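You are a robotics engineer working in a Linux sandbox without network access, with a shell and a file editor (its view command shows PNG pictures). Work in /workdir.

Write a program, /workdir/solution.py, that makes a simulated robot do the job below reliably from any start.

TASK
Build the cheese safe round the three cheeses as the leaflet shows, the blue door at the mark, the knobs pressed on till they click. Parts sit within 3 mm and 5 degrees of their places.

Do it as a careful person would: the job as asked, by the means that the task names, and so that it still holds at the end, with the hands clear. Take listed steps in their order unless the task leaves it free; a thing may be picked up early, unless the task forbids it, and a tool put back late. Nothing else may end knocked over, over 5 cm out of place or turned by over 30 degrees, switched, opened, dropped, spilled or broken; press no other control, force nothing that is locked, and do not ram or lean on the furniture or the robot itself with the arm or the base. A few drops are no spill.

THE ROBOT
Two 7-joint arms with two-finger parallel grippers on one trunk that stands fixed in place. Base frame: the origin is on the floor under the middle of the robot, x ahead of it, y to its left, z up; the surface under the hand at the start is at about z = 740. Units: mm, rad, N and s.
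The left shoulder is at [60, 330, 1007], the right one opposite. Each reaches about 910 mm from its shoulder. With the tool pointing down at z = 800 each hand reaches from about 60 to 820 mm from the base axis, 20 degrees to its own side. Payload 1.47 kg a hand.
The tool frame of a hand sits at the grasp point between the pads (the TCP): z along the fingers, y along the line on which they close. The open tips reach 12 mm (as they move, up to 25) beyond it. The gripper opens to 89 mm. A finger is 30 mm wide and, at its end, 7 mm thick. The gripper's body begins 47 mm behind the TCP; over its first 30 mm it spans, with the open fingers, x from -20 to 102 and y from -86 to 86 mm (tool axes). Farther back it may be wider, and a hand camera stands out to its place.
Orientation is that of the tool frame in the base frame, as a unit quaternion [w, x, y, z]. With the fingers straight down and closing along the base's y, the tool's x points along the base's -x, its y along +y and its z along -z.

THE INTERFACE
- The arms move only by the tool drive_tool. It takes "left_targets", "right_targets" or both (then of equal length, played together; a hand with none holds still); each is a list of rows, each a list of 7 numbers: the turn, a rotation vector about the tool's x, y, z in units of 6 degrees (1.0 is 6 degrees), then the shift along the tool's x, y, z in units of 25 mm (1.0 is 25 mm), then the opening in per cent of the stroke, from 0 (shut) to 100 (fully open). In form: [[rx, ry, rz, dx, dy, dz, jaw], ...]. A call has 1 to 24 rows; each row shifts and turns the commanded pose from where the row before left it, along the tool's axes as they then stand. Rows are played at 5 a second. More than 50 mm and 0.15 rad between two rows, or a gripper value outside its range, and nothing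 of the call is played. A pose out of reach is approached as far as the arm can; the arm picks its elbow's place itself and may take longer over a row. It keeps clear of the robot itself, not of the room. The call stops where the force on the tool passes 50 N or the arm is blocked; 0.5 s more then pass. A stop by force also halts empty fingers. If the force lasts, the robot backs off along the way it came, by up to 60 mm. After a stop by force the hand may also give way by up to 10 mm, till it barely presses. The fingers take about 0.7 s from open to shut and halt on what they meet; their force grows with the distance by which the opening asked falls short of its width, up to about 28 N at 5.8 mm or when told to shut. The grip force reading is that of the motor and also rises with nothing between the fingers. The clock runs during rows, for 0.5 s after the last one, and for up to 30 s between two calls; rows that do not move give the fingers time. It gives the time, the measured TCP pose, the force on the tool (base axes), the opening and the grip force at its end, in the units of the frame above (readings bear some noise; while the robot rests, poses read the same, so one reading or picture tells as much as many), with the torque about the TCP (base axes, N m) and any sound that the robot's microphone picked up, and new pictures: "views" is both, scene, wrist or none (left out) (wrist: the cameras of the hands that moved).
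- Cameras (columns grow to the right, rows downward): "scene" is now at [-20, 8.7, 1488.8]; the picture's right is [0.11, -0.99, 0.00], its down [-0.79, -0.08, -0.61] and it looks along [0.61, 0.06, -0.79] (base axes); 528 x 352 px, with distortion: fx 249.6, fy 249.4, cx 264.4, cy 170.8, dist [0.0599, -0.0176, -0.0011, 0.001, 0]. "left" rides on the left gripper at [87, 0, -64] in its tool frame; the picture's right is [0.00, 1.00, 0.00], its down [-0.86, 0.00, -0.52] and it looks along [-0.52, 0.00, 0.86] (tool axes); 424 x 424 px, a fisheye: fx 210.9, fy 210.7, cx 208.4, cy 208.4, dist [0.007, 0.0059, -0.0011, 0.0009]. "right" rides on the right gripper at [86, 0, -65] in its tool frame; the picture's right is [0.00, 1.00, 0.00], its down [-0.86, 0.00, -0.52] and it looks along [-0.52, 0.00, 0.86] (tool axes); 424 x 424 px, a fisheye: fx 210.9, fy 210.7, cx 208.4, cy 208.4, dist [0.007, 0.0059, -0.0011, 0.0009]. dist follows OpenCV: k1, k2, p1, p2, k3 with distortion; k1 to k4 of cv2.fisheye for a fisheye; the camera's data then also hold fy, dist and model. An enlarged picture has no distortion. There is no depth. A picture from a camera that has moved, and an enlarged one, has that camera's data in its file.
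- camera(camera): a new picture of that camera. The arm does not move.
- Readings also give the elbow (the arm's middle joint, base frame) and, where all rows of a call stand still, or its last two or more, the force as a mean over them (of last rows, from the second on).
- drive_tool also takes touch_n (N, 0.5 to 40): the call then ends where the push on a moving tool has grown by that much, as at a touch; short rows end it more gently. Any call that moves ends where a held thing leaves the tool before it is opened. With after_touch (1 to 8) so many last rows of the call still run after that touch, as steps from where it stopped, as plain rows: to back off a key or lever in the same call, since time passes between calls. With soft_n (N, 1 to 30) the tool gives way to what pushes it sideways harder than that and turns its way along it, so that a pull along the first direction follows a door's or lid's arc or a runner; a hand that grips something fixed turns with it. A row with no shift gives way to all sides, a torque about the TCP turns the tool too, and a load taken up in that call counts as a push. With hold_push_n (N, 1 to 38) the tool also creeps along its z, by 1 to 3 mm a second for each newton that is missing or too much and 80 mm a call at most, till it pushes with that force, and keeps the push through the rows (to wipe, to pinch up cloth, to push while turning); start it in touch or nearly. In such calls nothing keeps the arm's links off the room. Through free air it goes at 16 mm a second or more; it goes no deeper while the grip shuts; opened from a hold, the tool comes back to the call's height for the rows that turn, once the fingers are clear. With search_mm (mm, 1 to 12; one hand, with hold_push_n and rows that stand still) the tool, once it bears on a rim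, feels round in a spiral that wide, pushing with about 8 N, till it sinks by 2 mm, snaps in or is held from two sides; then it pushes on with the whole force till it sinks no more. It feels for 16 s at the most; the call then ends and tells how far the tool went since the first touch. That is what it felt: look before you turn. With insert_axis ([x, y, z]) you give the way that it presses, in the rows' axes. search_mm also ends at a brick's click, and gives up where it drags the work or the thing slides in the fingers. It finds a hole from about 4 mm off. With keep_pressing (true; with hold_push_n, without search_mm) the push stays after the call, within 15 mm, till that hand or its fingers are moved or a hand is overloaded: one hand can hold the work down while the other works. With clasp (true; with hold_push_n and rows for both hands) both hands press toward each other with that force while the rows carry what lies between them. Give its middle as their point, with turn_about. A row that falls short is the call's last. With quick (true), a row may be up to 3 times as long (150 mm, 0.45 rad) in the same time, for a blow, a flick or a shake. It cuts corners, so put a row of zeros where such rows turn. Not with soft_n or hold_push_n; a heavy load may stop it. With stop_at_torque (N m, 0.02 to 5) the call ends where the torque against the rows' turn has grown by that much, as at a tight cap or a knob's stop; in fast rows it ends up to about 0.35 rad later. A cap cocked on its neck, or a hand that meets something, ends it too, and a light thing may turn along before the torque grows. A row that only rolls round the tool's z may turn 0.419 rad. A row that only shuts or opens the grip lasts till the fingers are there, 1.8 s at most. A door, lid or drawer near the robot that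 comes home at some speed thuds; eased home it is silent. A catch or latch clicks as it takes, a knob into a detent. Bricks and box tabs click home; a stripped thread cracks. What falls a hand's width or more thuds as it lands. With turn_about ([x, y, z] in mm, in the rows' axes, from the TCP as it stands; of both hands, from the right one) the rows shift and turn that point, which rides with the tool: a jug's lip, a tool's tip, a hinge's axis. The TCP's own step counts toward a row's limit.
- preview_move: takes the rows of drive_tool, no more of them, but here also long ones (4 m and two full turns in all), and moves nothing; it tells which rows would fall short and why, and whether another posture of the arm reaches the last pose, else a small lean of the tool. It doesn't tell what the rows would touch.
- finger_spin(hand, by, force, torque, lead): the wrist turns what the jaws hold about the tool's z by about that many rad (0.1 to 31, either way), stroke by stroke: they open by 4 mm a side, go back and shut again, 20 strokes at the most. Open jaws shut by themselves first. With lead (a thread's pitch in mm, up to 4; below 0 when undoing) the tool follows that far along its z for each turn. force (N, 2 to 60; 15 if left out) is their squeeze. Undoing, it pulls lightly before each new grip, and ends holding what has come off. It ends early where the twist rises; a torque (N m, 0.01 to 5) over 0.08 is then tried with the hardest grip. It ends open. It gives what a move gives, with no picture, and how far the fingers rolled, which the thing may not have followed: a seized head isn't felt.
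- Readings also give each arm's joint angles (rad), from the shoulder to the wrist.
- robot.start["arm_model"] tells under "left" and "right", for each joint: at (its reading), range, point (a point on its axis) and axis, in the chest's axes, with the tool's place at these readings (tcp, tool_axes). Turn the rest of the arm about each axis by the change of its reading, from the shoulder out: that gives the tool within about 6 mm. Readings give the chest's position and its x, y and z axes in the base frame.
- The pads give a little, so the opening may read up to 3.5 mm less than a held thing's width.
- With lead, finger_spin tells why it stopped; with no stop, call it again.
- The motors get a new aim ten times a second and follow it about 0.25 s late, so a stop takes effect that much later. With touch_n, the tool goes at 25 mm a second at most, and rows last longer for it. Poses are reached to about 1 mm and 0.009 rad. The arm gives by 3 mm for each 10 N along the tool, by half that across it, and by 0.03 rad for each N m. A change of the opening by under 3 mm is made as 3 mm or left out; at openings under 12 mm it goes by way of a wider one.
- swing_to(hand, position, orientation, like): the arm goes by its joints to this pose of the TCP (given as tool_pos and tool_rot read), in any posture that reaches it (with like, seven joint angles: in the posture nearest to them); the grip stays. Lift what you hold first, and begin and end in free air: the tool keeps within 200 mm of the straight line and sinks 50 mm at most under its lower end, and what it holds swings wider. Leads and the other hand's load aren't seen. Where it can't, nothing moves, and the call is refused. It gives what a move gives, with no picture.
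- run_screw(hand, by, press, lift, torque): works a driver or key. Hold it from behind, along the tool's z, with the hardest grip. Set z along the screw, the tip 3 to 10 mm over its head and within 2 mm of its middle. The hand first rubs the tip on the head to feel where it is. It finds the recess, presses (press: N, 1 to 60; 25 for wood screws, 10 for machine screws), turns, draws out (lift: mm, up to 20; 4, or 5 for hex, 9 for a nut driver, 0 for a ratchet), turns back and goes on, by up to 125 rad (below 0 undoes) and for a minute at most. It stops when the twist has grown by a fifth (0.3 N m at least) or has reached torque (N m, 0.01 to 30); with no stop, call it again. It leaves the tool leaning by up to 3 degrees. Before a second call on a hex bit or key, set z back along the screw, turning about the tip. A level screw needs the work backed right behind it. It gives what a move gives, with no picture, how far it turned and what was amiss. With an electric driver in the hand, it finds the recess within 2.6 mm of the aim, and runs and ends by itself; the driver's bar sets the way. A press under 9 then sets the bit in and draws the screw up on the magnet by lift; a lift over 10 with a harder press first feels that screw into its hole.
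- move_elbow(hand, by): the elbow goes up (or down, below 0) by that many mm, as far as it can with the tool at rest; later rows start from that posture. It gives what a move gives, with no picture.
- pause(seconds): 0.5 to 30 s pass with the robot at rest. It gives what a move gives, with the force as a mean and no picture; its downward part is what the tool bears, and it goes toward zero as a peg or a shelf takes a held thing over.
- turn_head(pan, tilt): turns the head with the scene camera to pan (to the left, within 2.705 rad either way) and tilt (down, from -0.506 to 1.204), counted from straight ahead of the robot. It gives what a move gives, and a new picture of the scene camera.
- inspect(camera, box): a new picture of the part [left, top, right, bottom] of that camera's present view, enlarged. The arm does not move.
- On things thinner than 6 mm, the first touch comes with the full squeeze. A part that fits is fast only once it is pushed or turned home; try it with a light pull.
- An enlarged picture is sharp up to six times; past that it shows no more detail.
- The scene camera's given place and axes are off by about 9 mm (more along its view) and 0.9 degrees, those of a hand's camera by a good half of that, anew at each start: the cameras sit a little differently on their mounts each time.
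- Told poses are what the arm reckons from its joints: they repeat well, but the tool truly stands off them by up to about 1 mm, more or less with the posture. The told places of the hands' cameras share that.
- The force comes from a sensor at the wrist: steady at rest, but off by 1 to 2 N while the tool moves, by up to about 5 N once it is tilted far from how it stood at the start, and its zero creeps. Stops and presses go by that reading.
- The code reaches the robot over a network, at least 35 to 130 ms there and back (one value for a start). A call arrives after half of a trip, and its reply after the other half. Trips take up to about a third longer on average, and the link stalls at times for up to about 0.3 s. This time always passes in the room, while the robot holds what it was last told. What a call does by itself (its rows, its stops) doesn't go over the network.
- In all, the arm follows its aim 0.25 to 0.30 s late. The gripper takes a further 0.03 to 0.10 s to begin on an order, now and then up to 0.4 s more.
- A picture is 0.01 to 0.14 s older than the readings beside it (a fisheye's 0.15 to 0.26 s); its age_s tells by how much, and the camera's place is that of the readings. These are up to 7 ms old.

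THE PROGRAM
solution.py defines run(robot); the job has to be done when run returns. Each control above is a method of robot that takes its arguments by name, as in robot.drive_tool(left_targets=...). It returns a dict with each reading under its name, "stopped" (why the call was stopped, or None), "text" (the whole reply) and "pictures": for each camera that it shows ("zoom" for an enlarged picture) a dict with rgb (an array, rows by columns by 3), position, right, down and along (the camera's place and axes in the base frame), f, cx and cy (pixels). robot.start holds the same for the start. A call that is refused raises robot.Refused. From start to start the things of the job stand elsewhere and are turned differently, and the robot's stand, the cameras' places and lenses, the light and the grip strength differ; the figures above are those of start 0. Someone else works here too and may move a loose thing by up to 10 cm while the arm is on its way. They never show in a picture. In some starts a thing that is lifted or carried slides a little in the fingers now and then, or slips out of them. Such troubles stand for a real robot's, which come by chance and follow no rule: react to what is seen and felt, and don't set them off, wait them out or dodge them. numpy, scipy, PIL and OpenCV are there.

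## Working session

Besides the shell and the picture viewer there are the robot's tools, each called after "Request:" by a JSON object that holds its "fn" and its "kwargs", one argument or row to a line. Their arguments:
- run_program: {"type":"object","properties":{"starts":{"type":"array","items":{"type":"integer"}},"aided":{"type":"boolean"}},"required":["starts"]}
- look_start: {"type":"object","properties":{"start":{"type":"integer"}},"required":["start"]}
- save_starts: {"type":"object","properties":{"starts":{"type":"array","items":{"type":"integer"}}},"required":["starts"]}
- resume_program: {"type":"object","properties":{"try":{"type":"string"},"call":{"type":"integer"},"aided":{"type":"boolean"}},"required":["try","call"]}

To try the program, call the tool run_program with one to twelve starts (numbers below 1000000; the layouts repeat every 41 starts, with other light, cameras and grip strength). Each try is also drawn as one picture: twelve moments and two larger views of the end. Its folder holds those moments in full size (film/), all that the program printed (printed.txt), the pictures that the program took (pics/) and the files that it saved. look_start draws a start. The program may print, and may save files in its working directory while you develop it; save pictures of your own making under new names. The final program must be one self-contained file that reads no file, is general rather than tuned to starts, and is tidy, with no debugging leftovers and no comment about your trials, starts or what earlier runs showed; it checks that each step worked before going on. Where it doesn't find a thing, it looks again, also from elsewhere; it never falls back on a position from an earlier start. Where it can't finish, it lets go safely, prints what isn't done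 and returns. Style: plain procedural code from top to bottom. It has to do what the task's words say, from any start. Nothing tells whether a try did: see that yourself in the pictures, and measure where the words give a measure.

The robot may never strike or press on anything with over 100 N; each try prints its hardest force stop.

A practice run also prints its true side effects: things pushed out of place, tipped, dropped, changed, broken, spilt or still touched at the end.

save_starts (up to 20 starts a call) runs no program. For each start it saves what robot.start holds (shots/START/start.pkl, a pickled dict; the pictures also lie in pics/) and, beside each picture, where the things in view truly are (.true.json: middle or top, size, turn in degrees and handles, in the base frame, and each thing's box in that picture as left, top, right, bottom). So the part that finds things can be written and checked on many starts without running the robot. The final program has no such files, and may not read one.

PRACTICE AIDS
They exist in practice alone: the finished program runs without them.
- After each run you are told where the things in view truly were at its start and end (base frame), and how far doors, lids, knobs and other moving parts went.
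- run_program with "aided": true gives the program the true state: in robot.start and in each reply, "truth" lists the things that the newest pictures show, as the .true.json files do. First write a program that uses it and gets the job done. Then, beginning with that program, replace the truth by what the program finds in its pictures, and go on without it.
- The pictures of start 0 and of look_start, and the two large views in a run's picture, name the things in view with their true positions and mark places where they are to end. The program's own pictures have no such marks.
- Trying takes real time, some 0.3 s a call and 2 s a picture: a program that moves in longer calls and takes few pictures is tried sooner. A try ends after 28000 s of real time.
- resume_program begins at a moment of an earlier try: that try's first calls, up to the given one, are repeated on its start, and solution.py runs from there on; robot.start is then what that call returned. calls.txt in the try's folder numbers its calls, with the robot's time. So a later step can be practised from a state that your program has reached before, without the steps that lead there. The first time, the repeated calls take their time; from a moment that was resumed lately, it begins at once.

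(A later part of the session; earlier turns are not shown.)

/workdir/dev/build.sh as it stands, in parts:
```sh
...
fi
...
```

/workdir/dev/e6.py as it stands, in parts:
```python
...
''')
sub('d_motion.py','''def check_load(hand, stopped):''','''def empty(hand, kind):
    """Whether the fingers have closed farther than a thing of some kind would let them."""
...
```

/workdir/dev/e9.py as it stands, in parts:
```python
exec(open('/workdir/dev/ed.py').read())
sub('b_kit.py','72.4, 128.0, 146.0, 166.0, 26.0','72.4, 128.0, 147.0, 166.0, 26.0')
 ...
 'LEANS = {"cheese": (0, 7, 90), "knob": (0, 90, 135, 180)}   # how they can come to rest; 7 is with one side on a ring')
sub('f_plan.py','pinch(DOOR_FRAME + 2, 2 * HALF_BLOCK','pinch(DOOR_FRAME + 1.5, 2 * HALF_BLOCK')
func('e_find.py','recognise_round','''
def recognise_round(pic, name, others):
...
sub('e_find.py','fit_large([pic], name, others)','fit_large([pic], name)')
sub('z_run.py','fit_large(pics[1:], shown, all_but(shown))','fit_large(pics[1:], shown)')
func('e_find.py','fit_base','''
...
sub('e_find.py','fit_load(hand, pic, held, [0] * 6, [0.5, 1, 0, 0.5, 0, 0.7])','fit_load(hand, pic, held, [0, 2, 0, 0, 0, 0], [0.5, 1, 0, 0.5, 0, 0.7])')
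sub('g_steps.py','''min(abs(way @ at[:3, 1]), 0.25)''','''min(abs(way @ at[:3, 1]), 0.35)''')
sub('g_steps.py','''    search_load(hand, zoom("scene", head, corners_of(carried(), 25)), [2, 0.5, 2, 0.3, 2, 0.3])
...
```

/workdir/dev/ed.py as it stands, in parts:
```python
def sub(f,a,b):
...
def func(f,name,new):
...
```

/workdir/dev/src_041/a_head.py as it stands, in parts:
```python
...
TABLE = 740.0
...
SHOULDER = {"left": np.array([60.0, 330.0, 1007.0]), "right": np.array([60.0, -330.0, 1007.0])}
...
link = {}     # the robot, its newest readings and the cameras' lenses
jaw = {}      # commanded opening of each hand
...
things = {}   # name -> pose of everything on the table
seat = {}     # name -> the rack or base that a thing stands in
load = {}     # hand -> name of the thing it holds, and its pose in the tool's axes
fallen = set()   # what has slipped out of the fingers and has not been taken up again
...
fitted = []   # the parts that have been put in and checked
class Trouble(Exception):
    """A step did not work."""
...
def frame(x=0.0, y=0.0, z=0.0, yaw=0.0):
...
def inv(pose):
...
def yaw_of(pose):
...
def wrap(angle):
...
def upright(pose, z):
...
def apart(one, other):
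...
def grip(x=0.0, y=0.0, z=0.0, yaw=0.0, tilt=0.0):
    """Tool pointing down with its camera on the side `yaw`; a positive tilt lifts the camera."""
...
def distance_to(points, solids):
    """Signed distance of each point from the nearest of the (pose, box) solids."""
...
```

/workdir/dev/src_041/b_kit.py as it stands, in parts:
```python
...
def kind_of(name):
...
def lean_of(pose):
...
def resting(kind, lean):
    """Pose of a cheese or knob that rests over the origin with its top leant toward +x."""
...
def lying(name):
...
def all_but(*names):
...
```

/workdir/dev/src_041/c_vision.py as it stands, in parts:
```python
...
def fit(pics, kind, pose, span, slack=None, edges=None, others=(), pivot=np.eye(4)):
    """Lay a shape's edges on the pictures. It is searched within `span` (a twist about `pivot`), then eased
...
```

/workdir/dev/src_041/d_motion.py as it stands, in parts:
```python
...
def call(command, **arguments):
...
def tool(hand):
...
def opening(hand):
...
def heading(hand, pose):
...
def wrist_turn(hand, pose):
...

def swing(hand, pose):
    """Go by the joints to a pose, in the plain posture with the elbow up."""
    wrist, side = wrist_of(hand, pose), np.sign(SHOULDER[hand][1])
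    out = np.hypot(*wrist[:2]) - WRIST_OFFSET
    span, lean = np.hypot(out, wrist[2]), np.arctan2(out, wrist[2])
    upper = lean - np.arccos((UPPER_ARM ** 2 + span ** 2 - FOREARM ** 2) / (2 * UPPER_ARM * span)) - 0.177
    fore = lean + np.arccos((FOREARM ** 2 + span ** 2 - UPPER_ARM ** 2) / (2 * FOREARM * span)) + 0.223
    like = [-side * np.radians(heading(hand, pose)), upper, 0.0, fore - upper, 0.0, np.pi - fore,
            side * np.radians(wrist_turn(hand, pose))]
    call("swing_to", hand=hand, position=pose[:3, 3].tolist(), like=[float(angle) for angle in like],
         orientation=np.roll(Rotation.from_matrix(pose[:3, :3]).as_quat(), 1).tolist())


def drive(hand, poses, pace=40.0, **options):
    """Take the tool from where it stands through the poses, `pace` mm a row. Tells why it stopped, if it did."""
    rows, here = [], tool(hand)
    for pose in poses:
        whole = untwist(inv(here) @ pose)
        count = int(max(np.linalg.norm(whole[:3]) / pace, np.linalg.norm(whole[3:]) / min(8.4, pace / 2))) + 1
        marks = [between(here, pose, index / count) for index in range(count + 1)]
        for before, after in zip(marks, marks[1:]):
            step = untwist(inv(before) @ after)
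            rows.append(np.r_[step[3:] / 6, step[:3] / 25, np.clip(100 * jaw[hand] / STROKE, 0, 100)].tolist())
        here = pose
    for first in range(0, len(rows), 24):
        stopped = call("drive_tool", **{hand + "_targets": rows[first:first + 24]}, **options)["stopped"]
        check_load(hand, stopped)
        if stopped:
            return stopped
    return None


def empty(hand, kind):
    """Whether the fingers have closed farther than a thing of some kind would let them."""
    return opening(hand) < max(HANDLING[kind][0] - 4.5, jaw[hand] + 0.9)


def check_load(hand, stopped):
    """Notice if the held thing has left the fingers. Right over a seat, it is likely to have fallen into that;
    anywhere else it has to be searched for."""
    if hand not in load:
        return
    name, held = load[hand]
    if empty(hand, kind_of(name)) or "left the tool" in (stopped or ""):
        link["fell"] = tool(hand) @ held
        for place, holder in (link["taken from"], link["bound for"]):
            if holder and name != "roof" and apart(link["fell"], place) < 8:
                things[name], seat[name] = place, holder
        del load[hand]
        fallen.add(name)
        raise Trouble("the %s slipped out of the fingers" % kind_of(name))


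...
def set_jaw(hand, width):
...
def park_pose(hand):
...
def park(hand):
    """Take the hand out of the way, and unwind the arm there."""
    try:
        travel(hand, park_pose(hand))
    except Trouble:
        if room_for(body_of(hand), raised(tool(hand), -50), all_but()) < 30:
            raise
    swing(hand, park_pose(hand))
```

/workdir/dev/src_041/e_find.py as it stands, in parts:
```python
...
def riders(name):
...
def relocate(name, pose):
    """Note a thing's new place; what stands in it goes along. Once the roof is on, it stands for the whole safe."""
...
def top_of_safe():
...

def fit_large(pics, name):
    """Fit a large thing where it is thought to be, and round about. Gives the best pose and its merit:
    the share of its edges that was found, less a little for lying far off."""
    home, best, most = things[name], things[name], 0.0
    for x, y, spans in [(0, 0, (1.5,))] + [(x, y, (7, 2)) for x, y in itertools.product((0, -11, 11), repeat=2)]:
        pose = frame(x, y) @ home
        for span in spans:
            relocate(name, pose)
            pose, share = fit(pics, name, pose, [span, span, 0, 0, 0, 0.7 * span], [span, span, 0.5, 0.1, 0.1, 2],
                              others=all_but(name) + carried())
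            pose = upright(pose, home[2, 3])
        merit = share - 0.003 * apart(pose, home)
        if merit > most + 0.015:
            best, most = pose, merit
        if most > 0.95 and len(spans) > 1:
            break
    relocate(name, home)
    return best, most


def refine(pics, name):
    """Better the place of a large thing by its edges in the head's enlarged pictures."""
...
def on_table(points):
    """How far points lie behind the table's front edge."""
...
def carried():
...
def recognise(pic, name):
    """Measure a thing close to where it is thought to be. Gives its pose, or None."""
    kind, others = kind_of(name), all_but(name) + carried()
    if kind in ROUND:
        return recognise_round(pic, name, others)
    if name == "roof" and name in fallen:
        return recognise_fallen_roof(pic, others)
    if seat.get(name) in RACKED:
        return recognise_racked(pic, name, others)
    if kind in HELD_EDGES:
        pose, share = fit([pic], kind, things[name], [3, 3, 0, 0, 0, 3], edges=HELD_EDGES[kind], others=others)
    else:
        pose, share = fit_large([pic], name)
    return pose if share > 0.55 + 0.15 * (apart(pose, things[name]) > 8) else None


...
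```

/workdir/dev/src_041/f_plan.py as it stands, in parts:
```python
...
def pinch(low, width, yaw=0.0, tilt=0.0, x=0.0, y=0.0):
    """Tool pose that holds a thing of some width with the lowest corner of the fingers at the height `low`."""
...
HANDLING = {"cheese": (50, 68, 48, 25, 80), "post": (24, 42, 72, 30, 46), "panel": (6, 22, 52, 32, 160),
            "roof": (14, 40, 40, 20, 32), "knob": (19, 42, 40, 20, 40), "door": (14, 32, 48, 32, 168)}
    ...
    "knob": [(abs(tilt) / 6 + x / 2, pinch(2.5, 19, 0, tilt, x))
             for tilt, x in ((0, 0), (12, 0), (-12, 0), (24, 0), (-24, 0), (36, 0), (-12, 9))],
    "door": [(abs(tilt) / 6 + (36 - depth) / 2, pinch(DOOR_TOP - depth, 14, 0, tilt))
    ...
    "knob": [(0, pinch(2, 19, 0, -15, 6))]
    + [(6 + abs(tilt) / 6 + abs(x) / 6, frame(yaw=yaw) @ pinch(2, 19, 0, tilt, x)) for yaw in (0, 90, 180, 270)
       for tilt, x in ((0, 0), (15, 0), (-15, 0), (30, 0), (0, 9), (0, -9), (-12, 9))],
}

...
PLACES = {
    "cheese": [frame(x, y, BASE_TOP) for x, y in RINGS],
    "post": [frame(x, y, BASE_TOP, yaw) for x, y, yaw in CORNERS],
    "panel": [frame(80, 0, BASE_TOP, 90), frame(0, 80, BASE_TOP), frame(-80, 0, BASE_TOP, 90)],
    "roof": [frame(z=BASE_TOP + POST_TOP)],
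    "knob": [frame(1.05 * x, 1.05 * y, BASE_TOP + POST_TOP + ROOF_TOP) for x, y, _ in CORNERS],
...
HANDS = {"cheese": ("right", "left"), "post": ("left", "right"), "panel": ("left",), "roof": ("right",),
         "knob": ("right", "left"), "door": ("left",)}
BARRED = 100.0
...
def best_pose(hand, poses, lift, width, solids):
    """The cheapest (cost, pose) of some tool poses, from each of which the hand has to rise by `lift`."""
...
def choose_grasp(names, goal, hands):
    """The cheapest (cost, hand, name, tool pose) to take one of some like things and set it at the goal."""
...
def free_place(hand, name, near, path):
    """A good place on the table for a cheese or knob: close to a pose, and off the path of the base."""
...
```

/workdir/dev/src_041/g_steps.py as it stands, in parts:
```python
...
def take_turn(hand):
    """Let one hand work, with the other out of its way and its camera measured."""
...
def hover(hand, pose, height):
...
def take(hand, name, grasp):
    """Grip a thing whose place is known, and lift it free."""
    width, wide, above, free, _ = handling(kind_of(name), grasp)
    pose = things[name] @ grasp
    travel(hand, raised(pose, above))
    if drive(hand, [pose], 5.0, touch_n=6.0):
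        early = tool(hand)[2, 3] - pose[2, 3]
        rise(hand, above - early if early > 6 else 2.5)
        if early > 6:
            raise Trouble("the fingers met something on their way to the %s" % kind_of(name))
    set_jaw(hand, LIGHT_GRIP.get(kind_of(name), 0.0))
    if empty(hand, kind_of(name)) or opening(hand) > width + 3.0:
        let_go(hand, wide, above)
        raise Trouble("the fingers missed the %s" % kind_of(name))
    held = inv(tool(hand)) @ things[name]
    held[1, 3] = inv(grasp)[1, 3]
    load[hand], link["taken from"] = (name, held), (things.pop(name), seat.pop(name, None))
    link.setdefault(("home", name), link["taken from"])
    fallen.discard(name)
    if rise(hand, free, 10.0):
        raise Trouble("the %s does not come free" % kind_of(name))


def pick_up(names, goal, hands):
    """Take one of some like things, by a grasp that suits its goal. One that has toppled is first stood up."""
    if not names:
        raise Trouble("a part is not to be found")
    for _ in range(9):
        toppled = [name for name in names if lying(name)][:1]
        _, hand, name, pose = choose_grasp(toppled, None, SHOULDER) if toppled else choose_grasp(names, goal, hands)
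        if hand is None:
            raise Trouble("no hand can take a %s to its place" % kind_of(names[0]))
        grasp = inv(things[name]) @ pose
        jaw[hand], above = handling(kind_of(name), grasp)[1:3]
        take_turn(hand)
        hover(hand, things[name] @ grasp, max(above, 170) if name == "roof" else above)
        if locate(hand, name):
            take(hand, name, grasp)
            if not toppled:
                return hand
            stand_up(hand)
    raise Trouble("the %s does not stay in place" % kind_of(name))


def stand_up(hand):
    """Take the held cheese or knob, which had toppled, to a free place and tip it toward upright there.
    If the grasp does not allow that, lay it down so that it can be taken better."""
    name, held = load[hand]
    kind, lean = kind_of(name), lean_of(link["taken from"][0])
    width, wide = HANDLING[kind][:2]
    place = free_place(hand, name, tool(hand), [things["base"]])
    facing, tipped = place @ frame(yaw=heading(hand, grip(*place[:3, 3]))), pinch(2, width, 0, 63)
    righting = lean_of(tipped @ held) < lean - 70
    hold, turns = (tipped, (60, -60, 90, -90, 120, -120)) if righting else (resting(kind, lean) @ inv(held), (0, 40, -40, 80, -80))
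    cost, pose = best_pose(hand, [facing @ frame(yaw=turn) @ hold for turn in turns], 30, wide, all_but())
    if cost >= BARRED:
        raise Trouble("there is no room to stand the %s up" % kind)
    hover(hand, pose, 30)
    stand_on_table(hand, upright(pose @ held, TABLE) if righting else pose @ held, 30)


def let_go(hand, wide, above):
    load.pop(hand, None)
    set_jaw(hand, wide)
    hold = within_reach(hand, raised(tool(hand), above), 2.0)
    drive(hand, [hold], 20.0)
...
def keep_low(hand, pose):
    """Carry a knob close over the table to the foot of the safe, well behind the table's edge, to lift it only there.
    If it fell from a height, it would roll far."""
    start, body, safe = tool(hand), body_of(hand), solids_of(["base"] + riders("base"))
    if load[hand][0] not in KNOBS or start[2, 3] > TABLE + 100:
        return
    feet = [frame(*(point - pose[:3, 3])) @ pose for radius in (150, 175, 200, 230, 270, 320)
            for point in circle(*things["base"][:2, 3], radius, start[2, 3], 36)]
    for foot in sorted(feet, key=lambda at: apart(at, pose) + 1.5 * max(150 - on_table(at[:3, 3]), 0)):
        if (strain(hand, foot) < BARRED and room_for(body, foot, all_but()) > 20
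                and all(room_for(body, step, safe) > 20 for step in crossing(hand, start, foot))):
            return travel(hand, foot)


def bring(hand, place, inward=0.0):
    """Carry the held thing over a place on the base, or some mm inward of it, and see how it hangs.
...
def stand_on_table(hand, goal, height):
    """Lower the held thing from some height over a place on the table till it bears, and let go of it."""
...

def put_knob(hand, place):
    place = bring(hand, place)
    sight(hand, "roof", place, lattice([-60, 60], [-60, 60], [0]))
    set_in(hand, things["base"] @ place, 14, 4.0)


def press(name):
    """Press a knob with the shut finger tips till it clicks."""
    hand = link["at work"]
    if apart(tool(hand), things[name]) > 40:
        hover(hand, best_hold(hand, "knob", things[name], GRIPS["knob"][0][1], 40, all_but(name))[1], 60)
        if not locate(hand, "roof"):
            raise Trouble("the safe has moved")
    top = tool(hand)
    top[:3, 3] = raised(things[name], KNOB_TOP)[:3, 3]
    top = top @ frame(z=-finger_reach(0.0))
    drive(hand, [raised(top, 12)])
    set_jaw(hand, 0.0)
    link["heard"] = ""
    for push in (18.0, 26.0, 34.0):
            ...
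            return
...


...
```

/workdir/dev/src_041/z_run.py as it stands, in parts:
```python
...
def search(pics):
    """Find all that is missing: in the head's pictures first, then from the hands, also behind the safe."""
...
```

```bash
cd /workdir && cat > dev/e1.py <<'E'
exec(open('/workdir/dev/ed.py').read())
func('e_find.py','fit_large','''
def fit_large(pics, name):
    """Fit a large thing where it is thought to be, and round about. Gives the best pose and the share of its edges
    that was found. Lying far off counts against a fit, most of all for the safe, which is measured at each step."""
    home, toll = things[name], 0.02 if name == top_of_safe() else 0.003
    best, most = (home, 0.0), 0.0
    for x, y, spans in [(0, 0, (1.5,))] + [(x, y, (7, 2)) for x, y in itertools.product((0, -11, 11), repeat=2)]:
        pose = frame(x, y) @ home
        for span in spans:
            relocate(name, pose)
            pose, share = fit(pics, name, pose, [span, span, 0, 0, 0, 0.7 * span], [span, span, 0.5, 0.1, 0.1, 2],
                              others=all_but(name) + carried())
            pose = upright(pose, home[2, 3])
        merit = share - toll * apart(pose, home)
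        if merit > most + 0.015:
            best, most = (pose, share), merit
        if most > 1 - max(0.05, 6 * toll) and len(spans) > 1:
            break
    relocate(name, home)
    return best
''')
sub('e_find.py',"share > 0.55 + 0.15 * (apart(pose, things[name]) > 8)","share > 0.55 + 0.2 * (apart(pose, things[name]) > 8)")

# motion
sub('d_motion.py','''def swing(hand, pose):
    """Go by the joints to a pose, in the plain posture with the elbow up."""
''','''def plain_posture(hand, pose):
    """The joint angles that reach a pose from above with the elbow up."""
''')
sub('d_motion.py','''    like = [-side * np.radians(heading(hand, pose)), upper, 0.0, fore - upper, 0.0, np.pi - fore,
            side * np.radians(wrist_turn(hand, pose))]
''','''    return [-side * np.radians(heading(hand, pose)), upper, 0.0, fore - upper, 0.0, np.pi - fore,
            side * np.radians(wrist_turn(hand, pose))]


def swing(hand, pose, like):
''')
sub('d_motion.py','''    swing(hand, park_pose(hand))
''','''    swing(hand, park_pose(hand), plain_posture(hand, park_pose(hand)))
''')
sub('z_run.py','''        swing(hand, park_pose(hand))
''','''        swing(hand, park_pose(hand), plain_posture(hand, park_pose(hand)))
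''')
sub('d_motion.py','''        stopped = call("drive_tool", **{hand + "_targets": rows[first:first + 24]}, **options)["stopped"]
        check_load(hand, stopped)
        if stopped:
            return stopped
''','''        reply = call("drive_tool", **{hand + "_targets": rows[first:first + 24]}, **options)
        check_load(hand, reply["stopped"])
        if "out of reach" in reply["text"]:
            swing(hand, tool(hand), reply[hand + "_joint angles"])   # later rows are to count from where the tool is
            return "out of reach"
        if reply["stopped"]:
            return reply["stopped"]
''')
sub('d_motion.py',"max(HANDLING[kind][0] - 4.5, jaw[hand] + 0.9)","max(HANDLING[kind][0] / 2, jaw[hand] + 0.9)")
sub('d_motion.py','''    if empty(hand, kind_of(name)) or "left the tool" in (stopped or ""):
''','''    if "left the tool" in (stopped or ""):
        call("pause", seconds=0.5)
    if empty(hand, kind_of(name)):
''')
sub('d_motion.py','''        fallen.add(name)
''','''        fallen.add(name)
        set_jaw(hand, HANDLING[kind_of(name)][1])
''')
sub('g_steps.py',"if empty(hand, kind_of(name)) or opening(hand) > width + 3.0:","if empty(hand, kind_of(name)) or not -4.5 < opening(hand) - width < 3.0:")
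func('g_steps.py','stand_up','''
def stand_up(hand):
    """Take the held cheese or knob, which had toppled, to a free place and tip it toward upright there.
    If the grasp does not allow that, lay it down so that it can be taken better.
    The tool is tipped only while it faces sideways: in line with the forearm, the wrist would flip over."""
    name, held = load[hand]
    kind, lean = kind_of(name), lean_of(link["taken from"][0])
    width, wide = HANDLING[kind][:2]
    place = free_place(hand, name, tool(hand), [things["base"]])
    facing, tipped = place @ frame(yaw=heading(hand, grip(*place[:3, 3]))), pinch(2, width, 0, 63)
    righting = lean_of(tipped @ held) < lean - 70
    hold, turns = (tipped, (90, -90, 105, -105, 120, -120)) if righting else (resting(kind, lean) @ inv(held), (0, 40, -40, 80, -80))
    cost, pose = best_pose(hand, [facing @ frame(yaw=turn) @ hold for turn in turns], 30, wide, all_but())
    if cost >= BARRED:
        raise Trouble("there is no room to stand the %s up" % kind)
    steep = pose @ inv(tipped) @ pinch(15, width) if righting else pose
    hover(hand, steep, 35)
    hover(hand, pose, 30)
    stand_on_table(hand, upright(pose @ held, TABLE) if righting else pose @ held, 30)
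    hover(hand, steep, 45)
''')
sub('z_run.py','''    hand = link["at work"]
    if hand not in load:
        hand = pick_up(''','''    hand = link["at work"]
    if hand in load:
        take_turn(hand)
    else:
        hand = pick_up(''')
sub('f_plan.py',"(36, 0), (-12, 9))]","(36, 0), (-12, 9), (-22, 10))]")
sub('f_plan.py',"(0, 9), (0, -9), (-12, 9))]","(0, 9), (0, -9), (-12, 9), (-22, 10))]")
E
python dev/e1.py && dev/build.sh dev; cat dev/p2.py | head -60
```

```text
2001 solution.py
# offline planner over known layouts, optionally perturbed; reports any part without a grasp
exec(open('/workdir/dev/off.py').read())
link['now']={}; link['at work']='right'
def parkall():
  for h in SHOULDER:
    P=park_pose(h); link['now'][h+'_tool_pos']=P[:3,3]; link['now'][h+'_tool_rot']=np.roll(Rotation.from_matrix(P[:3,:3]).as_quat(),1); link['now'][h+'_gripper_width']=88
parkall()
L=pickle.load(open('/workdir/dev/layouts.pkl','rb'))
def desc(c,h,n,pose):
    if h is None: return 'NONE'
    g=inv(things[n])@pose
    return f"{c:.0f}"+(h[0] if h not in HANDS[kind_of(n)][:1] else '')+('E' if by_ends(n,g) else '')+('X' if kind_of(n)=='panel' and abs(g[0,3])>20 else '')
def plan(tag):
    link['at work']='right'; t=time.time()
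    b=things['base']; path=choose_site(); t=time.time()-t; site=path[-1]; bl=in_the_way(path)
    g=sliding_grip(path) if len(path)>1 else (0,None,None)
    out=f"{tag} site {site[:2,3].round()} yaw {yaw_of(site):.0f} turn {wrap(yaw_of(site)-yaw_of(b)):.0f} strain {site_strain(site[None])[0]:.1f} slide {g[0]:.1f} {g[1]} {g[2]} blk {len(bl)} {t:.0f}s |"
    for n in bl: things[n]=free_place('right',n,things[n],path)
    things['base']=site
    for names in (CHEESES,POSTS,PANELS,['roof'],KNOBS,['door']):
        kind=kind_of(names[0]); todo=list(names); out+=' '+kind[:2]+':'
        for p in sorted(PLACES[kind],key=lambda place:-apart(site@place,frame(*SHOULDER['left']))):
            if kind=='post':
                keepp={n:things[n] for n in todo}; rs=[]
                for q in (0,90,180,270):
                    for n in todo: things[n]=keepp[n]@frame(yaw=q)
                    r=choose_grasp(todo,site@p,HANDS[kind]); rs.append((r[0],desc(*r),r))
                things.update(keepp); _,d,r=max(rs,key=lambda x:x[0]); out+=' '+d
            else:
                r=choose_grasp(todo,site@p,HANDS[kind]); out+=' '+desc(*r)
            n=r[2] or todo[0]; todo.remove(n); things[n]=site@p; seat[n]='base'; fitted.append(n); link['at work']=r[1] or link['at work']
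    print(out,flush=True)
if __name__=='__main__':
  for s in (map(int,sys.argv[1:]) if sys.argv[1:] else sorted(L)):
    things.clear(); seat.clear(); fitted.clear(); things.update(L[s][0]); seat.update(L[s][1]); link['edge']=L[s][2]
    plan(s)
```

```bash
cd /workdir && cat > dev/t34.py <<'E'
# can a fallen knob be taken near the safe / anywhere?
exec(open('/workdir/dev/off.py').read())
rng=np.random.default_rng(int(sys.argv[1])); res=[]
for f in sorted(glob.glob('/workdir/runs/04[01]_*/state_13.pkl')):
    st=pickle.load(open(f,'rb'))
    for k in('link','jaw','mount','things','seat','load'): globals()[k].clear(); globals()[k].update(st[k])
    fitted[:]=st['fitted']; base=things['base']; name='knob 1'; seat.pop(name,None)
    for i in range(8):
        side=rng.integers(4)*90; d=rng.choice([10.5,14,20,30,45,70]); s=rng.uniform(-110,110); ly=i%2
        foot=base@frame(yaw=side)@frame(105+d+2*ly,s)@frame(yaw=rng.uniform(0,360))
        things[name]=foot@resting('knob',90) if ly else frame(*foot[:3,3])
        if distance_to(foot[:3,3]+[0,0,10],all_but(name))<9.4 or on_table(foot[:3,3])<5: continue
        t=time.time(); r=choose_grasp([name],None,SHOULDER) if ly else choose_grasp([name],base@PLACES['knob'][rng.integers(4)],HANDS['knob'])
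        r2=choose_grasp([name],None,SHOULDER) if r[1] is None and not ly else r
        face=wrap(yaw_of(base)+side); res.append((d,ly,r[1] is not None,r2[1] is not None))
        if r[1] is None: print(f[-24:-13],'d',d,'lying',ly,'face',round(face),foot[:2,3].round(),'nogoal',r2[1],'room',distance_to(foot[:3,3]+[0,0,10],all_but(name,'base',*riders('base'))).round(),f'{time.time()-t:.1f}s',flush=True)
res=np.array(res,float)
for d in np.unique(res[:,0]): print(d,[f"{res[(res[:,0]==d)&(res[:,1]==l),2].sum():.0f}/{((res[:,0]==d)&(res[:,1]==l)).sum()}" for l in(0,1)])
E
time python dev/t34.py 0
```

```text
040_start41 d 14.0 lying 1 face 89 [442.  63.] nogoal None room 47.0 0.2s
040_start41 d 10.5 lying 1 face -1 [ 649. -104.] nogoal None room 158.0 0.1s
040_start41 d 30.0 lying 1 face -91 [ 555. -197.] nogoal None room 46.0 0.1s
040_start45 d 70.0 lying 1 face 0 [757. -27.] nogoal None room 135.0 0.1s
040_start45 d 30.0 lying 0 face 0 [715.   3.] nogoal None room 171.0 1.4s
040_start45 d 20.0 lying 0 face 0 [705.  14.] nogoal None room 179.0 1.4s
040_start45 d 30.0 lying 1 face 0 [717. -26.] nogoal None room 174.0 0.1s
040_start56 d 10.5 lying 1 face 102 [515. 157.] nogoal None room 51.0 0.2s
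040_start56 d 14.0 lying 0 face 102 [601. 176.] nogoal None room 34.0 1.6s
040_start56 d 20.0 lying 1 face -78 [ 470. -102.] nogoal None room 45.0 0.2s
040_start56 d 20.0 lying 1 face -78 [538. -88.] nogoal None room 85.0 0.2s
040_start60 d 70.0 lying 0 face -6 [678. -49.] nogoal None room 49.0 1.4s
040_start60 d 10.5 lying 1 face 84 [622. 126.] nogoal None room 42.0 0.1s
040_start60 d 30.0 lying 1 face -6 [644. -10.] nogoal None room 82.0 0.2s
040_start60 d 10.5 lying 0 face 84 [574. 129.] nogoal None room 41.0 2.1s
040_start60 d 70.0 lying 1 face -6 [680. -58.] nogoal None room 48.0 0.2s
041_start42 d 10.5 lying 1 face 98 [581. 213.] nogoal None room 36.0 0.2s
041_start42 d 20.0 lying 0 face 8 [670. 135.] nogoal None room 47.0 1.6s
041_start42 d 20.0 lying 1 face 8 [675. 119.] nogoal None room 43.0 0.1s
041_start42 d 10.5 lying 1 face 98 [501. 203.] nogoal None room 59.0 0.2s
041_start43 d 10.5 lying 1 face 106 [537. 257.] nogoal None room 39.0 0.2s
041_start43 d 30.0 lying 1 face 106 [431. 247.] nogoal None room 13.0 0.2s
041_start48 d 14.0 lying 1 face 0 [659.  45.] nogoal None room 174.0 0.2s
041_start48 d 10.5 lying 1 face -90 [620. -48.] nogoal None room 73.0 0.2s
041_start48 d 10.5 lying 1 face 0 [656.  61.] nogoal None room 188.0 0.2s
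041_start50 d 30.0 lying 1 face 0 [716.  99.] nogoal None room 106.0 0.1s
041_start50 d 45.0 lying 0 face 0 [729.  92.] nogoal None room 109.0 1.5s
041_start50 d 20.0 lying 1 face 90 [496. 156.] nogoal None room 24.0 0.2s
041_start51 d 45.0 lying 0 face -1 [662. 153.] nogoal None room 91.0 1.7s
041_start51 d 30.0 lying 1 face 179 [375. 157.] nogoal None room 116.0 0.2s
041_start51 d 45.0 lying 0 face -1 [661.  99.] nogoal None room 88.0 1.6s
041_start51 d 20.0 lying 1 face -1 [635. -20.] nogoal None room 104.0 0.2s
041_start51 d 10.5 lying 1 face -1 [630. 166.] nogoal None room 125.0 0.1s
041_start53 d 30.0 lying 1 face -90 [547. -77.] nogoal None room 166.0 0.2s
041_start53 d 30.0 lying 1 face 90 [461. 198.] nogoal None room 31.0 0.2s
041_start56 d 20.0 lying 0 face 12 [666. -17.] nogoal None room 139.0 1.9s
041_start56 d 14.0 lying 0 face 12 [655.   6.] nogoal None room 150.0 2.0s
041_start56 d 14.0 lying 1 face -78 [ 483. -104.] nogoal None room 287.0 0.2s
10.5 ['3/4', '2/11']
14.0 ['6/8', '3/6']
20.0 ['5/8', '2/7']
30.0 ['4/5', '2/10']
45.0 ['2/5', '7/7']
70.0 ['14/15', '6/8']
real	1m1.324s
user	1m0.897s
sys	0m0.206s
```

```bash
cd /workdir && cat dev/t32.py | head -40; python dev/t32.py | tail -70
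```

```text
import re,glob,collections
tot=collections.Counter(); 
for r in sorted(glob.glob('/workdir/runs/03[2-9]_*')+glob.glob('/workdir/runs/04[01]_*')):
    L=open(r+'/printed.txt').read().split('\n'); ev=[]; inj=False; n=collections.Counter()
    for l in L:
        if l.startswith('@@ inject'): inj=True
        m=re.search(r"TROUBLE \('the (\w+) slipped",l)
        if m:
            if not inj: ev.append(m[1].upper())
            inj=False
        m=re.search(r"(hand|head)#\d+ (\w+).*? slid \[([^\]]+)\] merit ([\d.]+)",l)
        if m:
            v=[float(x) for x in m[3].split()]
            if v[2]>3.8 and float(m[4])>0.7: ev.append(f"{m[2]}{v[2]:.0f}")
        if re.search(r"set_jaw .*', (0|17)\.0\]",l): n['grips']+=1
    s=int(r.split('start')[1]); print(r[-12:],'lay',s%41,n['grips'],ev)
s/032_start0 lay 0 24 ['KNOB']
s/032_start7 lay 7 16 ['panel7']
s/032_start9 lay 9 27 []
/033_start12 lay 12 25 []
/033_start13 lay 13 26 []
/033_start14 lay 14 25 []
/033_start15 lay 15 23 ['KNOB', 'KNOB']
/033_start16 lay 16 24 ['ROOF', 'roof5']
/033_start17 lay 17 25 []
/033_start18 lay 18 21 ['post30', 'post16', 'KNOB']
/033_start19 lay 19 23 []
/034_start15 lay 15 9 ['KNOB']
/035_start15 lay 15 0 []
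s/036_start0 lay 0 13 ['KNOB', 'KNOB']
/036_start15 lay 15 14 ['KNOB', 'KNOB']
/036_start16 lay 16 26 ['KNOB', 'KNOB', 'KNOB']
/036_start18 lay 18 12 ['KNOB', 'KNOB', 'KNOB', 'KNOB']
s/037_start0 lay 0 18 ['KNOB', 'KNOB', 'KNOB']
/037_start15 lay 15 18 ['KNOB', 'KNOB', 'KNOB', 'KNOB', 'KNOB']
/037_start16 lay 16 19 ['KNOB', 'KNOB', 'KNOB', 'KNOB']
/037_start18 lay 18 18 ['KNOB', 'KNOB']
s/038_start0 lay 0 8 ['roof11']
/038_start15 lay 15 12 ['door6', 'panel8', 'door23', 'panel10']
/038_start16 lay 16 10 ['DOOR']
/038_start17 lay 17 17 ['panel8', 'panel6', 'panel21']
/038_start18 lay 18 22 ['panel23', 'DOOR', 'ROOF', 'ROOF', 'panel17']
s/038_start7 lay 7 14 ['panel20', 'panel17', 'ROOF']
/039_start42 lay 1 27 []
/039_start43 lay 2 7 []
/039_start44 lay 3 27 []
/039_start46 lay 5 8 []
/039_start51 lay 10 3 []
/039_start57 lay 16 27 []
/039_start59 lay 18 28 []
/039_start60 lay 19 12 ['post31']
/040_start41 lay 0 27 []
/040_start43 lay 2 6 []
/040_start45 lay 4 26 ['cheese8', 'panel7', 'knob4']
/040_start46 lay 5 17 ['panel17', 'panel5']
/040_start48 lay 7 16 []
/040_start50 lay 9 9 []
/040_start51 lay 10 14 []
/040_start56 lay 15 23 ['KNOB']
/040_start58 lay 17 25 []
/040_start60 lay 19 27 []
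/041_start42 lay 1 24 []
/041_start43 lay 2 30 []
/041_start44 lay 3 24 []
/041_start46 lay 5 14 ['POST']
/041_start48 lay 7 30 []
/041_start50 lay 9 26 ['CHEESE', 'ROOF', 'KNOB']
/041_start51 lay 10 15 []
/041_start52 lay 11 7 ['KNOB']
/041_start53 lay 12 26 []
/041_start56 lay 15 30 ['KNOB', 'panel24', 'KNOB']
```

```bash
cd /workdir && python - <<'E'
import re,glob
for r in sorted(glob.glob('/workdir/runs/03[2-9]_*')+glob.glob('/workdir/runs/04[01]_*')):
    L=open(r+'/printed.txt').read().split('\n'); inj=False; t0=None; out=[]
    for l in L:
        if l.startswith('@@ inject'): inj=True
        m=re.search(r"set_jaw t=([\d.]+) \['\w+', (0|17)\.0\]",l)
        if m: t0=float(m[1])
        m=re.search(r"t=([\d.]+) TROUBLE \('the (\w+) slipped.* in (.*)",l)
        if m:
            if not inj: out.append(f"{m[2]} +{float(m[1])-t0:.1f}s {'/'.join(m[3].split(' < ')[2:5])}")
            inj=False
    if out: print(r[-12:],' | '.join(out))
E
```

```text
s/032_start0 knob +5.3s travel/hover/bring
/033_start15 knob +9.3s settle/g/set_in | knob +5.3s travel/hover/bring
/033_start16 roof +2.5s travel/hover/bring
/033_start18 knob +3.9s travel/hover/bring
/034_start15 knob +4.2s travel/hover/drop
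s/036_start0 knob +2.6s drive/travel/hover | knob +10.8s drive/run/<module>
/036_start15 knob +3.0s drive/travel/hover | knob +12.6s drive/run/<module>
/036_start16 knob +4.9s drive/travel/hover | knob +10.3s drive/run/<module> | knob +2.7s drive/travel/hover
/036_start18 knob +5.2s drive/travel/hover | knob +4.6s drive/travel/hover | knob +4.7s drive/travel/hover | knob +8.0s drive/run/<module>
s/037_start0 knob +12.2s run/<module>/_run_code | knob +12.1s run/<module>/_run_code | knob +7.8s run/<module>/_run_code
/037_start15 knob +8.0s run/<module>/_run_code | knob +6.6s run/<module>/_run_code | knob +12.1s run/<module>/_run_code | knob +3.9s run/<module>/_run_code | knob +7.4s rise/stand_up/pick_up
/037_start16 knob +7.0s run/<module>/_run_code | knob +14.6s run/<module>/_run_code | knob +10.7s run/<module>/_run_code | knob +11.9s run/<module>/_run_code
/037_start18 knob +11.4s run/<module>/_run_code | knob +4.7s run/<module>/_run_code
/038_start16 door +1.9s run/<module>/_run_code
/038_start18 door +1.4s rise/take/pick_up | roof +1.5s rise/take/pick_up | roof +2.6s run/<module>/_run_code
s/038_start7 roof +9.0s run/<module>/_run_code
/040_start56 knob +5.1s travel/hover/bring
/041_start46 post +5.5s travel/hover/bring
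/041_start50 cheese +7.2s rise/stand_on_table/set_down | roof +3.4s travel/hover/bring | knob +5.5s travel/keep_low/bring
/041_start52 knob +4.3s travel/hover/set_down
/041_start56 knob +3.6s travel/hover/set_down | knob +10.7s travel/keep_low/bring
```

```bash
cd /workdir && cat > dev/e2.py <<'E'
exec(open('/workdir/dev/ed.py').read())
sub('f_plan.py','''    + [(6 + abs(tilt) / 6 + abs(x) / 6, frame(yaw=yaw) @ pinch(2, 19, 0, tilt, x)) for yaw in (0, 90, 180, 270)
       for tilt, x in ((0, 0), (15, 0), (-15, 0), (30, 0), (0, 9), (0, -9), (-12, 9), (-22, 10))],
''','''    + [(6 + abs(tilt) / 6 + abs(x) / 6 + 5 * (yaw % 90 > 0), frame(yaw=yaw) @ pinch(2, 19, 0, tilt, x))
       for yaw in range(0, 360, 15) for tilt, x in ((0, 0), (15, 0), (-15, 0), (30, 0), (0, 9), (0, -9), (-12, 9), (-22, 10))],
''')
sub('g_steps.py',"not -4.5 < opening(hand) - width < 3.0:","not -4.5 < opening(hand) - width < (10.0 if lying(name) else 3.0):")
sub('g_steps.py','''    for foot in sorted(feet, key=lambda at: apart(at, pose) + 1.5 * max(150 - on_table(at[:3, 3]), 0)):
''','''    for foot in sorted(feet, key=lambda at: apart(at, pose) + 1.5 * max(150 - on_table(at[:3, 3]), 0)
                       + 1.5 * max(at[0, 3] - things["base"][0, 3], 0)):
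''')
sub('g_steps.py','''    """Carry a knob close over the table to the foot of the safe, well behind the table's edge, to lift it only there.
    If it fell from a height, it would roll far."""''','''    """Carry a knob close over the table to the foot of the safe, to lift it only there. If it fell from a height,
    it would roll far, so that is well behind the table's edge, yet not behind the safe, where no hand reaches."""''')
sub('g_steps.py','''def put_knob(hand, place):
    place = bring(hand, place)
''','''def put_knob(hand, place):
    place = bring(hand, place, 32.0)
''')
E
python dev/e2.py && dev/build.sh dev && python dev/t34.py 0 | grep -v "face -\?[0-9] \|face 1[0-9] "
```

```text
2002 solution.py
040_start56 d 14.0 lying 0 face 102 [601. 176.] nogoal None room 34.0 1.7s
040_start60 d 10.5 lying 1 face 84 [622. 126.] nogoal None room 42.0 1.1s
040_start60 d 10.5 lying 0 face 84 [574. 129.] nogoal None room 41.0 2.1s
041_start42 d 10.5 lying 1 face 98 [581. 213.] nogoal None room 36.0 1.0s
041_start43 d 30.0 lying 1 face 106 [431. 247.] nogoal None room 13.0 1.2s
041_start50 d 20.0 lying 1 face 90 [496. 156.] nogoal None room 24.0 1.3s
041_start53 d 30.0 lying 1 face 90 [461. 198.] nogoal None room 31.0 1.2s
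10.5 ['3/4', '6/11']
14.0 ['6/8', '5/6']
20.0 ['5/8', '5/7']
30.0 ['4/5', '5/10']
45.0 ['2/5', '7/7']
70.0 ['14/15', '6/8']
```

```bash
cd /workdir && cp -r src dev/src_044 && dev/build.sh dev
```

```text
2002 solution.py
```

Request:
{"fn": "run_program", "kwargs": {
  "starts": [20,21,22,23,24,25,26,27,28,29,30,31]
}}

```text
start 20: the program ran to its end; ended at 958 s after 619 calls; force stops 0; side effects: none; picture: runs/044_start20/film.png
truly, at the start (base frame, mm): cheese safe base middle [712.0, 79.0, 757.0], turned 79.0 degrees; small round cheese middle [534.0, -23.0, 758.0], turned 92.0 degrees; small round cheese middle [455.0, -107.0, 758.0], turned -86.0 degrees; small round cheese middle [669.0, -344.0, 758.0], turned 47.0 degrees; grooved post middle [489.0, 467.0, 831.0], turned -101.0 degrees; grooved post middle [478.0, 408.0, 831.0], turned -101.0 degrees; grooved post middle [467.0, 349.0, 831.0], turned 79.0 degrees; grooved post middle [456.0, 290.0, 831.0], turned -11.0 degrees; gauze panel middle [599.0, 355.0, 810.0], turned -110.0 degrees; gauze panel middle [638.0, 341.0, 810.0], turned -110.0 degrees; gauze panel middle [678.0, 326.0, 810.0], turned -110.0 degrees; sliding door panel middle [719.0, 311.0, 829.0], turned -110.0 degrees; cheese safe roof middle [670.0, -175.0, 757.0], turned 1.0 degrees; post knob middle [517.0, 153.0, 750.0], turned -5.0 degrees; post knob middle [468.0, 201.0, 750.0], turned -59.0 degrees; post knob middle [536.0, 93.0, 750.0], turned 125.0 degrees
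truly, at the end (base frame, mm): cheese safe base middle [530.0, 109.0, 757.0], turned 91.0 degrees; small round cheese middle [562.0, 146.0, 788.0], turned 62.0 degrees; small round cheese middle [562.0, 72.0, 788.0], turned -86.0 degrees; small round cheese middle [499.0, 109.0, 788.0], turned 92.0 degrees; grooved post middle [610.0, 30.0, 837.0], turned 91.0 degrees; grooved post middle [609.0, 190.0, 837.0], turned -179.0 degrees; grooved post middle [448.0, 189.0, 837.0], turned -89.0 degrees; grooved post middle [450.0, 29.0, 837.0], turned 2.0 degrees; gauze panel middle [530.0, 30.0, 834.0], turned 1.0 degrees; gauze panel middle [529.0, 190.0, 834.0], turned -179.0 degrees; gauze panel middle [449.0, 109.0, 834.0], turned -89.0 degrees; sliding door panel middle [610.0, 110.0, 853.0], turned -90.0 degrees; cheese safe roof middle [530.0, 110.0, 917.0], turned 91.0 degrees; post knob middle [446.0, 25.0, 921.0], turned -4.0 degrees; post knob middle [613.0, 194.0, 921.0], turned -59.0 degrees; post knob middle [444.0, 193.0, 921.0], turned 110.0 degrees
....................................................................................................................................................................................................................................................................................................................................................................................................................................................................
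.......................................................................................................................................................................................................................................................................................................................................................................................................................................................................................................................................................................................................................................................................................................................................................................................................................................................................................................................................................................................................................................
.......................................................................................................................................................................................................................................................................................................................................................................................................................................................................................................................................................................................................................................................................................................................................................................................................................................................................................................................................................................................................................................
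== end 958.5 real 1737 fitted 16 troubles None

start 21: the program ran to its end; ended at 837 s after 572 calls; force stops 0; side effects: none; picture: runs/044_start21/film.png
truly, at the start (base frame, mm): cheese safe base middle [594.0, 93.0, 757.0], turned 154.0 degrees; small round cheese middle [385.0, -60.0, 758.0], turned 89.0 degrees; small round cheese middle [468.0, -126.0, 758.0], turned -1.0 degrees; small round cheese middle [419.0, -307.0, 758.0], turned 93.0 degrees; grooved post middle [416.0, 536.0, 831.0], turned -93.0 degrees; grooved post middle [413.0, 476.0, 831.0], turned -93.0 degrees; grooved post middle [410.0, 417.0, 831.0], turned 87.0 degrees; grooved post middle [407.0, 357.0, 831.0], turned -3.0 degrees; gauze panel middle [522.0, 392.0, 810.0], turned -73.0 degrees; gauze panel middle [562.0, 404.0, 810.0], turned -73.0 degrees; gauze panel middle [602.0, 417.0, 810.0], turned -73.0 degrees; sliding door panel middle [644.0, 430.0, 829.0], turned -73.0 degrees; cheese safe roof middle [718.0, -234.0, 757.0], turned -106.0 degrees; post knob middle [510.0, 278.0, 750.0], turned -109.0 degrees; post knob middle [451.0, 261.0, 750.0], turned -160.0 degrees; post knob middle [420.0, 44.0, 750.0], turned -104.0 degrees
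truly, at the end (base frame, mm): cheese safe base middle [539.0, 70.0, 757.0], turned -180.0 degrees; small round cheese middle [540.0, 39.0, 788.0], turned 0.0 degrees; small round cheese middle [505.0, 102.0, 788.0], turned 48.0 degrees; grooved post middle [620.0, -10.0, 837.0], turned 90.0 degrees; grooved post middle [620.0, 151.0, 838.0], turned -180.0 degrees; grooved post middle [459.0, 150.0, 837.0], turned -90.0 degrees; grooved post middle [459.0, -10.0, 838.0], turned 0.0 degrees; gauze panel middle [620.0, 70.0, 834.0], turned -90.0 degrees; gauze panel middle [540.0, -10.0, 834.0], turned 0.0 degrees; gauze panel middle [459.0, 70.0, 834.0], turned -90.0 degrees; sliding door panel middle [539.0, 151.0, 853.0], turned 0.0 degrees; cheese safe roof middle [540.0, 71.0, 917.0], turned -180.0 degrees; post knob middle [455.0, -14.0, 921.0], turned -125.0 degrees; post knob middle [624.0, 155.0, 921.0], turned -175.0 degrees; post knob middle [624.0, -14.0, 921.0], turned -103.0 degrees; post knob middle [455.0, 154.0, 921.0], turned 145.0 degrees
....................................................................................................................................................................................................................................................................................................................................................................................................................................................................
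.......................................................................................................................................................................................................................................................................................................................................................................................................................................................................................................................................................................................................................................................................................................................................................................................................................................................................................................................................................................................................................................
.......................................................................................................................................................................................................................................................................................................................................................................................................................................................................................................................................................................................................................................................................................................................................................................................................................................................................................................................................................................................................................................
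== end 837.5 real 1535 fitted 16 troubles None

start 22: the program ran to its end; ended at 624 s after 302 calls; force stops 0; side effects: none; picture: runs/044_start22/film.png
truly, at the start (base frame, mm): cheese safe base middle [644.0, 110.0, 757.0], turned -94.0 degrees; small round cheese middle [472.0, -71.0, 758.0], turned 78.0 degrees; small round cheese middle [484.0, -226.0, 758.0], turned -51.0 degrees; small round cheese middle [646.0, -382.0, 758.0], turned -27.0 degrees; grooved post middle [507.0, 475.0, 831.0], turned -103.0 degrees; grooved post middle [493.0, 417.0, 831.0], turned -103.0 degrees; grooved post middle [480.0, 358.0, 831.0], turned 77.0 degrees; grooved post middle [466.0, 300.0, 831.0], turned -13.0 degrees; gauze panel middle [637.0, 396.0, 810.0], turned -73.0 degrees; gauze panel middle [677.0, 408.0, 810.0], turned -73.0 degrees; gauze panel middle [717.0, 420.0, 810.0], turned -73.0 degrees; sliding door panel middle [759.0, 433.0, 829.0], turned -73.0 degrees; cheese safe roof middle [646.0, -170.0, 757.0], turned 0.0 degrees; post knob middle [643.0, 270.0, 750.0], turned -77.0 degrees; post knob middle [495.0, 51.0, 750.0], turned -70.0 degrees; post knob middle [481.0, 223.0, 750.0], turned -102.0 degrees
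truly, at the end (base frame, mm): cheese safe base middle [540.0, 81.0, 757.0], turned -94.0 degrees; small round cheese middle [572.0, 80.0, 788.0], turned 73.0 degrees; small round cheese middle [507.0, 49.0, 788.0], turned -55.0 degrees; small round cheese middle [617.0, -292.0, 764.0], turned -16.0 degrees; grooved post middle [507.0, 475.0, 831.0], turned -103.0 degrees; grooved post middle [493.0, 417.0, 831.0], turned -103.0 degrees; grooved post middle [480.0, 358.0, 831.0], turned 77.0 degrees; grooved post middle [466.0, 300.0, 831.0], turned -13.0 degrees; gauze panel middle [637.0, 396.0, 810.0], turned -73.0 degrees; gauze panel middle [677.0, 408.0, 810.0], turned -73.0 degrees; gauze panel middle [717.0, 420.0, 810.0], turned -73.0 degrees; sliding door panel middle [759.0, 433.0, 829.0], turned -73.0 degrees; cheese safe roof middle [646.0, -170.0, 757.0], turned 0.0 degrees; post knob middle [643.0, 270.0, 750.0], turned -77.0 degrees; post knob middle [515.0, -421.0, 750.0], turned -70.0 degrees; post knob middle [586.0, -456.0, 750.0], turned -131.0 degrees
.................................................................................................
.......................................................................................................................................................................................................................................................................................................................................................................................................................................................................................................................................................................................................................................................................................................................................................................................................................................................................................................................................................................................................................................
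.......................................................................................................................................................................................................................................................................................................................................................................................................................................................................................................................................................................................................................................................................................................................................................................................................................................................................................................................................................................................................................................
== end 623.5 real 1051 fitted 2 troubles [(128, 'the cheese slipped out of the fingers'), (141, 'the cheese is not where it was'), (156, 'the cheese is not where it was'), (205, 'the cheese is not seen'), (219, 'the cheese is not where it was'), (234, 'the cheese is not where it was'), (270, 'the cheese is not seen'), (284, 'the cheese is not where it was'), (299, 'the cheese is not where it was')]

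start 23: the program ran to its end; ended at 851 s after 581 calls; force stops 0; side effects: none; picture: runs/044_start23/film.png
truly, at the start (base frame, mm): cheese safe base middle [565.0, -122.0, 757.0], turned -169.0 degrees; small round cheese middle [389.0, -293.0, 758.0], turned -25.0 degrees; small round cheese middle [342.0, -370.0, 758.0], turned -92.0 degrees; small round cheese middle [377.0, -517.0, 758.0], turned -115.0 degrees; grooved post middle [392.0, 246.0, 831.0], turned -102.0 degrees; grooved post middle [379.0, 187.0, 831.0], turned -102.0 degrees; grooved post middle [367.0, 129.0, 831.0], turned 78.0 degrees; grooved post middle [354.0, 70.0, 831.0], turned -12.0 degrees; gauze panel middle [492.0, 190.0, 810.0], turned -108.0 degrees; gauze panel middle [532.0, 177.0, 810.0], turned -108.0 degrees; gauze panel middle [572.0, 164.0, 810.0], turned -108.0 degrees; sliding door panel middle [614.0, 150.0, 829.0], turned -108.0 degrees; cheese safe roof middle [586.0, -466.0, 757.0], turned -29.0 degrees; post knob middle [400.0, -30.0, 750.0], turned -118.0 degrees; post knob middle [492.0, 34.0, 750.0], turned -29.0 degrees; post knob middle [347.0, -102.0, 750.0], turned 64.0 degrees
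truly, at the end (base frame, mm): cheese safe base middle [491.0, -40.0, 757.0], turned 165.0 degrees; small round cheese middle [535.0, -19.0, 788.0], turned -25.0 degrees; small round cheese middle [484.0, -70.0, 788.0], turned -92.0 degrees; small round cheese middle [464.0, -1.0, 788.0], turned -161.0 degrees; grooved post middle [434.0, 58.0, 837.0], turned -106.0 degrees; grooved post middle [589.0, 16.0, 837.0], turned 166.0 degrees; grooved post middle [548.0, -138.0, 837.0], turned 75.0 degrees; grooved post middle [392.0, -97.0, 837.0], turned -15.0 degrees; gauze panel middle [471.0, -118.0, 834.0], turned 165.0 degrees; gauze panel middle [413.0, -20.0, 834.0], turned -105.0 degrees; sliding door panel middle [511.0, 36.0, 853.0], turned 165.0 degrees; cheese safe roof middle [490.0, -41.0, 917.0], turned 165.0 degrees; post knob middle [593.0, 19.0, 921.0], turned -119.0 degrees; post knob middle [431.0, 62.0, 921.0], turned -17.0 degrees; post knob middle [388.0, -100.0, 921.0], turned 34.0 degrees; post knob middle [551.0, -143.0, 921.0], turned -67.0 degrees
....................................................................................................................................................................................................................................................................................................................................................................................................................................................................
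.......................................................................................................................................................................................................................................................................................................................................................................................................................................................................................................................................................................................................................................................................................................................................................................................................................................................................................................................................................................................................................................
.......................................................................................................................................................................................................................................................................................................................................................................................................................................................................................................................................................................................................................................................................................................................................................................................................................................................................................................................................................................................................................................
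== end 851.1 real 1573 fitted 16 troubles None

start 24: the program ran to its end; ended at 924 s after 604 calls; force stops 0; side effects: none; picture: runs/044_start24/film.png
truly, at the start (base frame, mm): cheese safe base middle [708.0, -13.0, 757.0], turned -19.0 degrees; small round cheese middle [546.0, -288.0, 758.0], turned 21.0 degrees; small round cheese middle [457.0, -247.0, 758.0], turned -9.0 degrees; small round cheese middle [480.0, -376.0, 758.0], turned 169.0 degrees; grooved post middle [475.0, 396.0, 831.0], turned -84.0 degrees; grooved post middle [481.0, 337.0, 831.0], turned -84.0 degrees; grooved post middle [488.0, 277.0, 831.0], turned 96.0 degrees; grooved post middle [495.0, 217.0, 831.0], turned 6.0 degrees; gauze panel middle [620.0, 387.0, 810.0], turned -129.0 degrees; gauze panel middle [652.0, 360.0, 810.0], turned -129.0 degrees; gauze panel middle [685.0, 334.0, 810.0], turned -129.0 degrees; sliding door panel middle [720.0, 307.0, 829.0], turned -129.0 degrees; cheese safe roof middle [724.0, -386.0, 757.0], turned 77.0 degrees; post knob middle [535.0, 97.0, 750.0], turned 36.0 degrees; post knob middle [458.0, -52.0, 750.0], turned -84.0 degrees; post knob middle [567.0, -187.0, 750.0], turned -72.0 degrees
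truly, at the end (base frame, mm): cheese safe base middle [527.0, 39.0, 757.0], turned 0.0 degrees; small round cheese middle [491.0, 8.0, 788.0], turned 6.0 degrees; small round cheese middle [565.0, 8.0, 788.0], turned -9.0 degrees; grooved post middle [608.0, -41.0, 838.0], turned 91.0 degrees; grooved post middle [447.0, 119.0, 838.0], turned -90.0 degrees; grooved post middle [448.0, -42.0, 837.0], turned -1.0 degrees; gauze panel middle [447.0, 39.0, 834.0], turned 90.0 degrees; sliding door panel middle [527.0, -42.0, 853.0], turned -180.0 degrees; cheese safe roof middle [527.0, 39.0, 917.0], turned 0.0 degrees; post knob middle [611.0, 123.0, 921.0], turned 66.0 degrees; post knob middle [443.0, 123.0, 921.0], turned -126.0 degrees; post knob middle [444.0, -46.0, 921.0], turned -74.0 degrees; post knob middle [613.0, -45.0, 921.0], turned 123.0 degrees; post holder middle [484.0, 307.0, 752.0], turned -83.0 degrees
....................................................................................................................................................................................................................................................................................................................................................................................................................................................................
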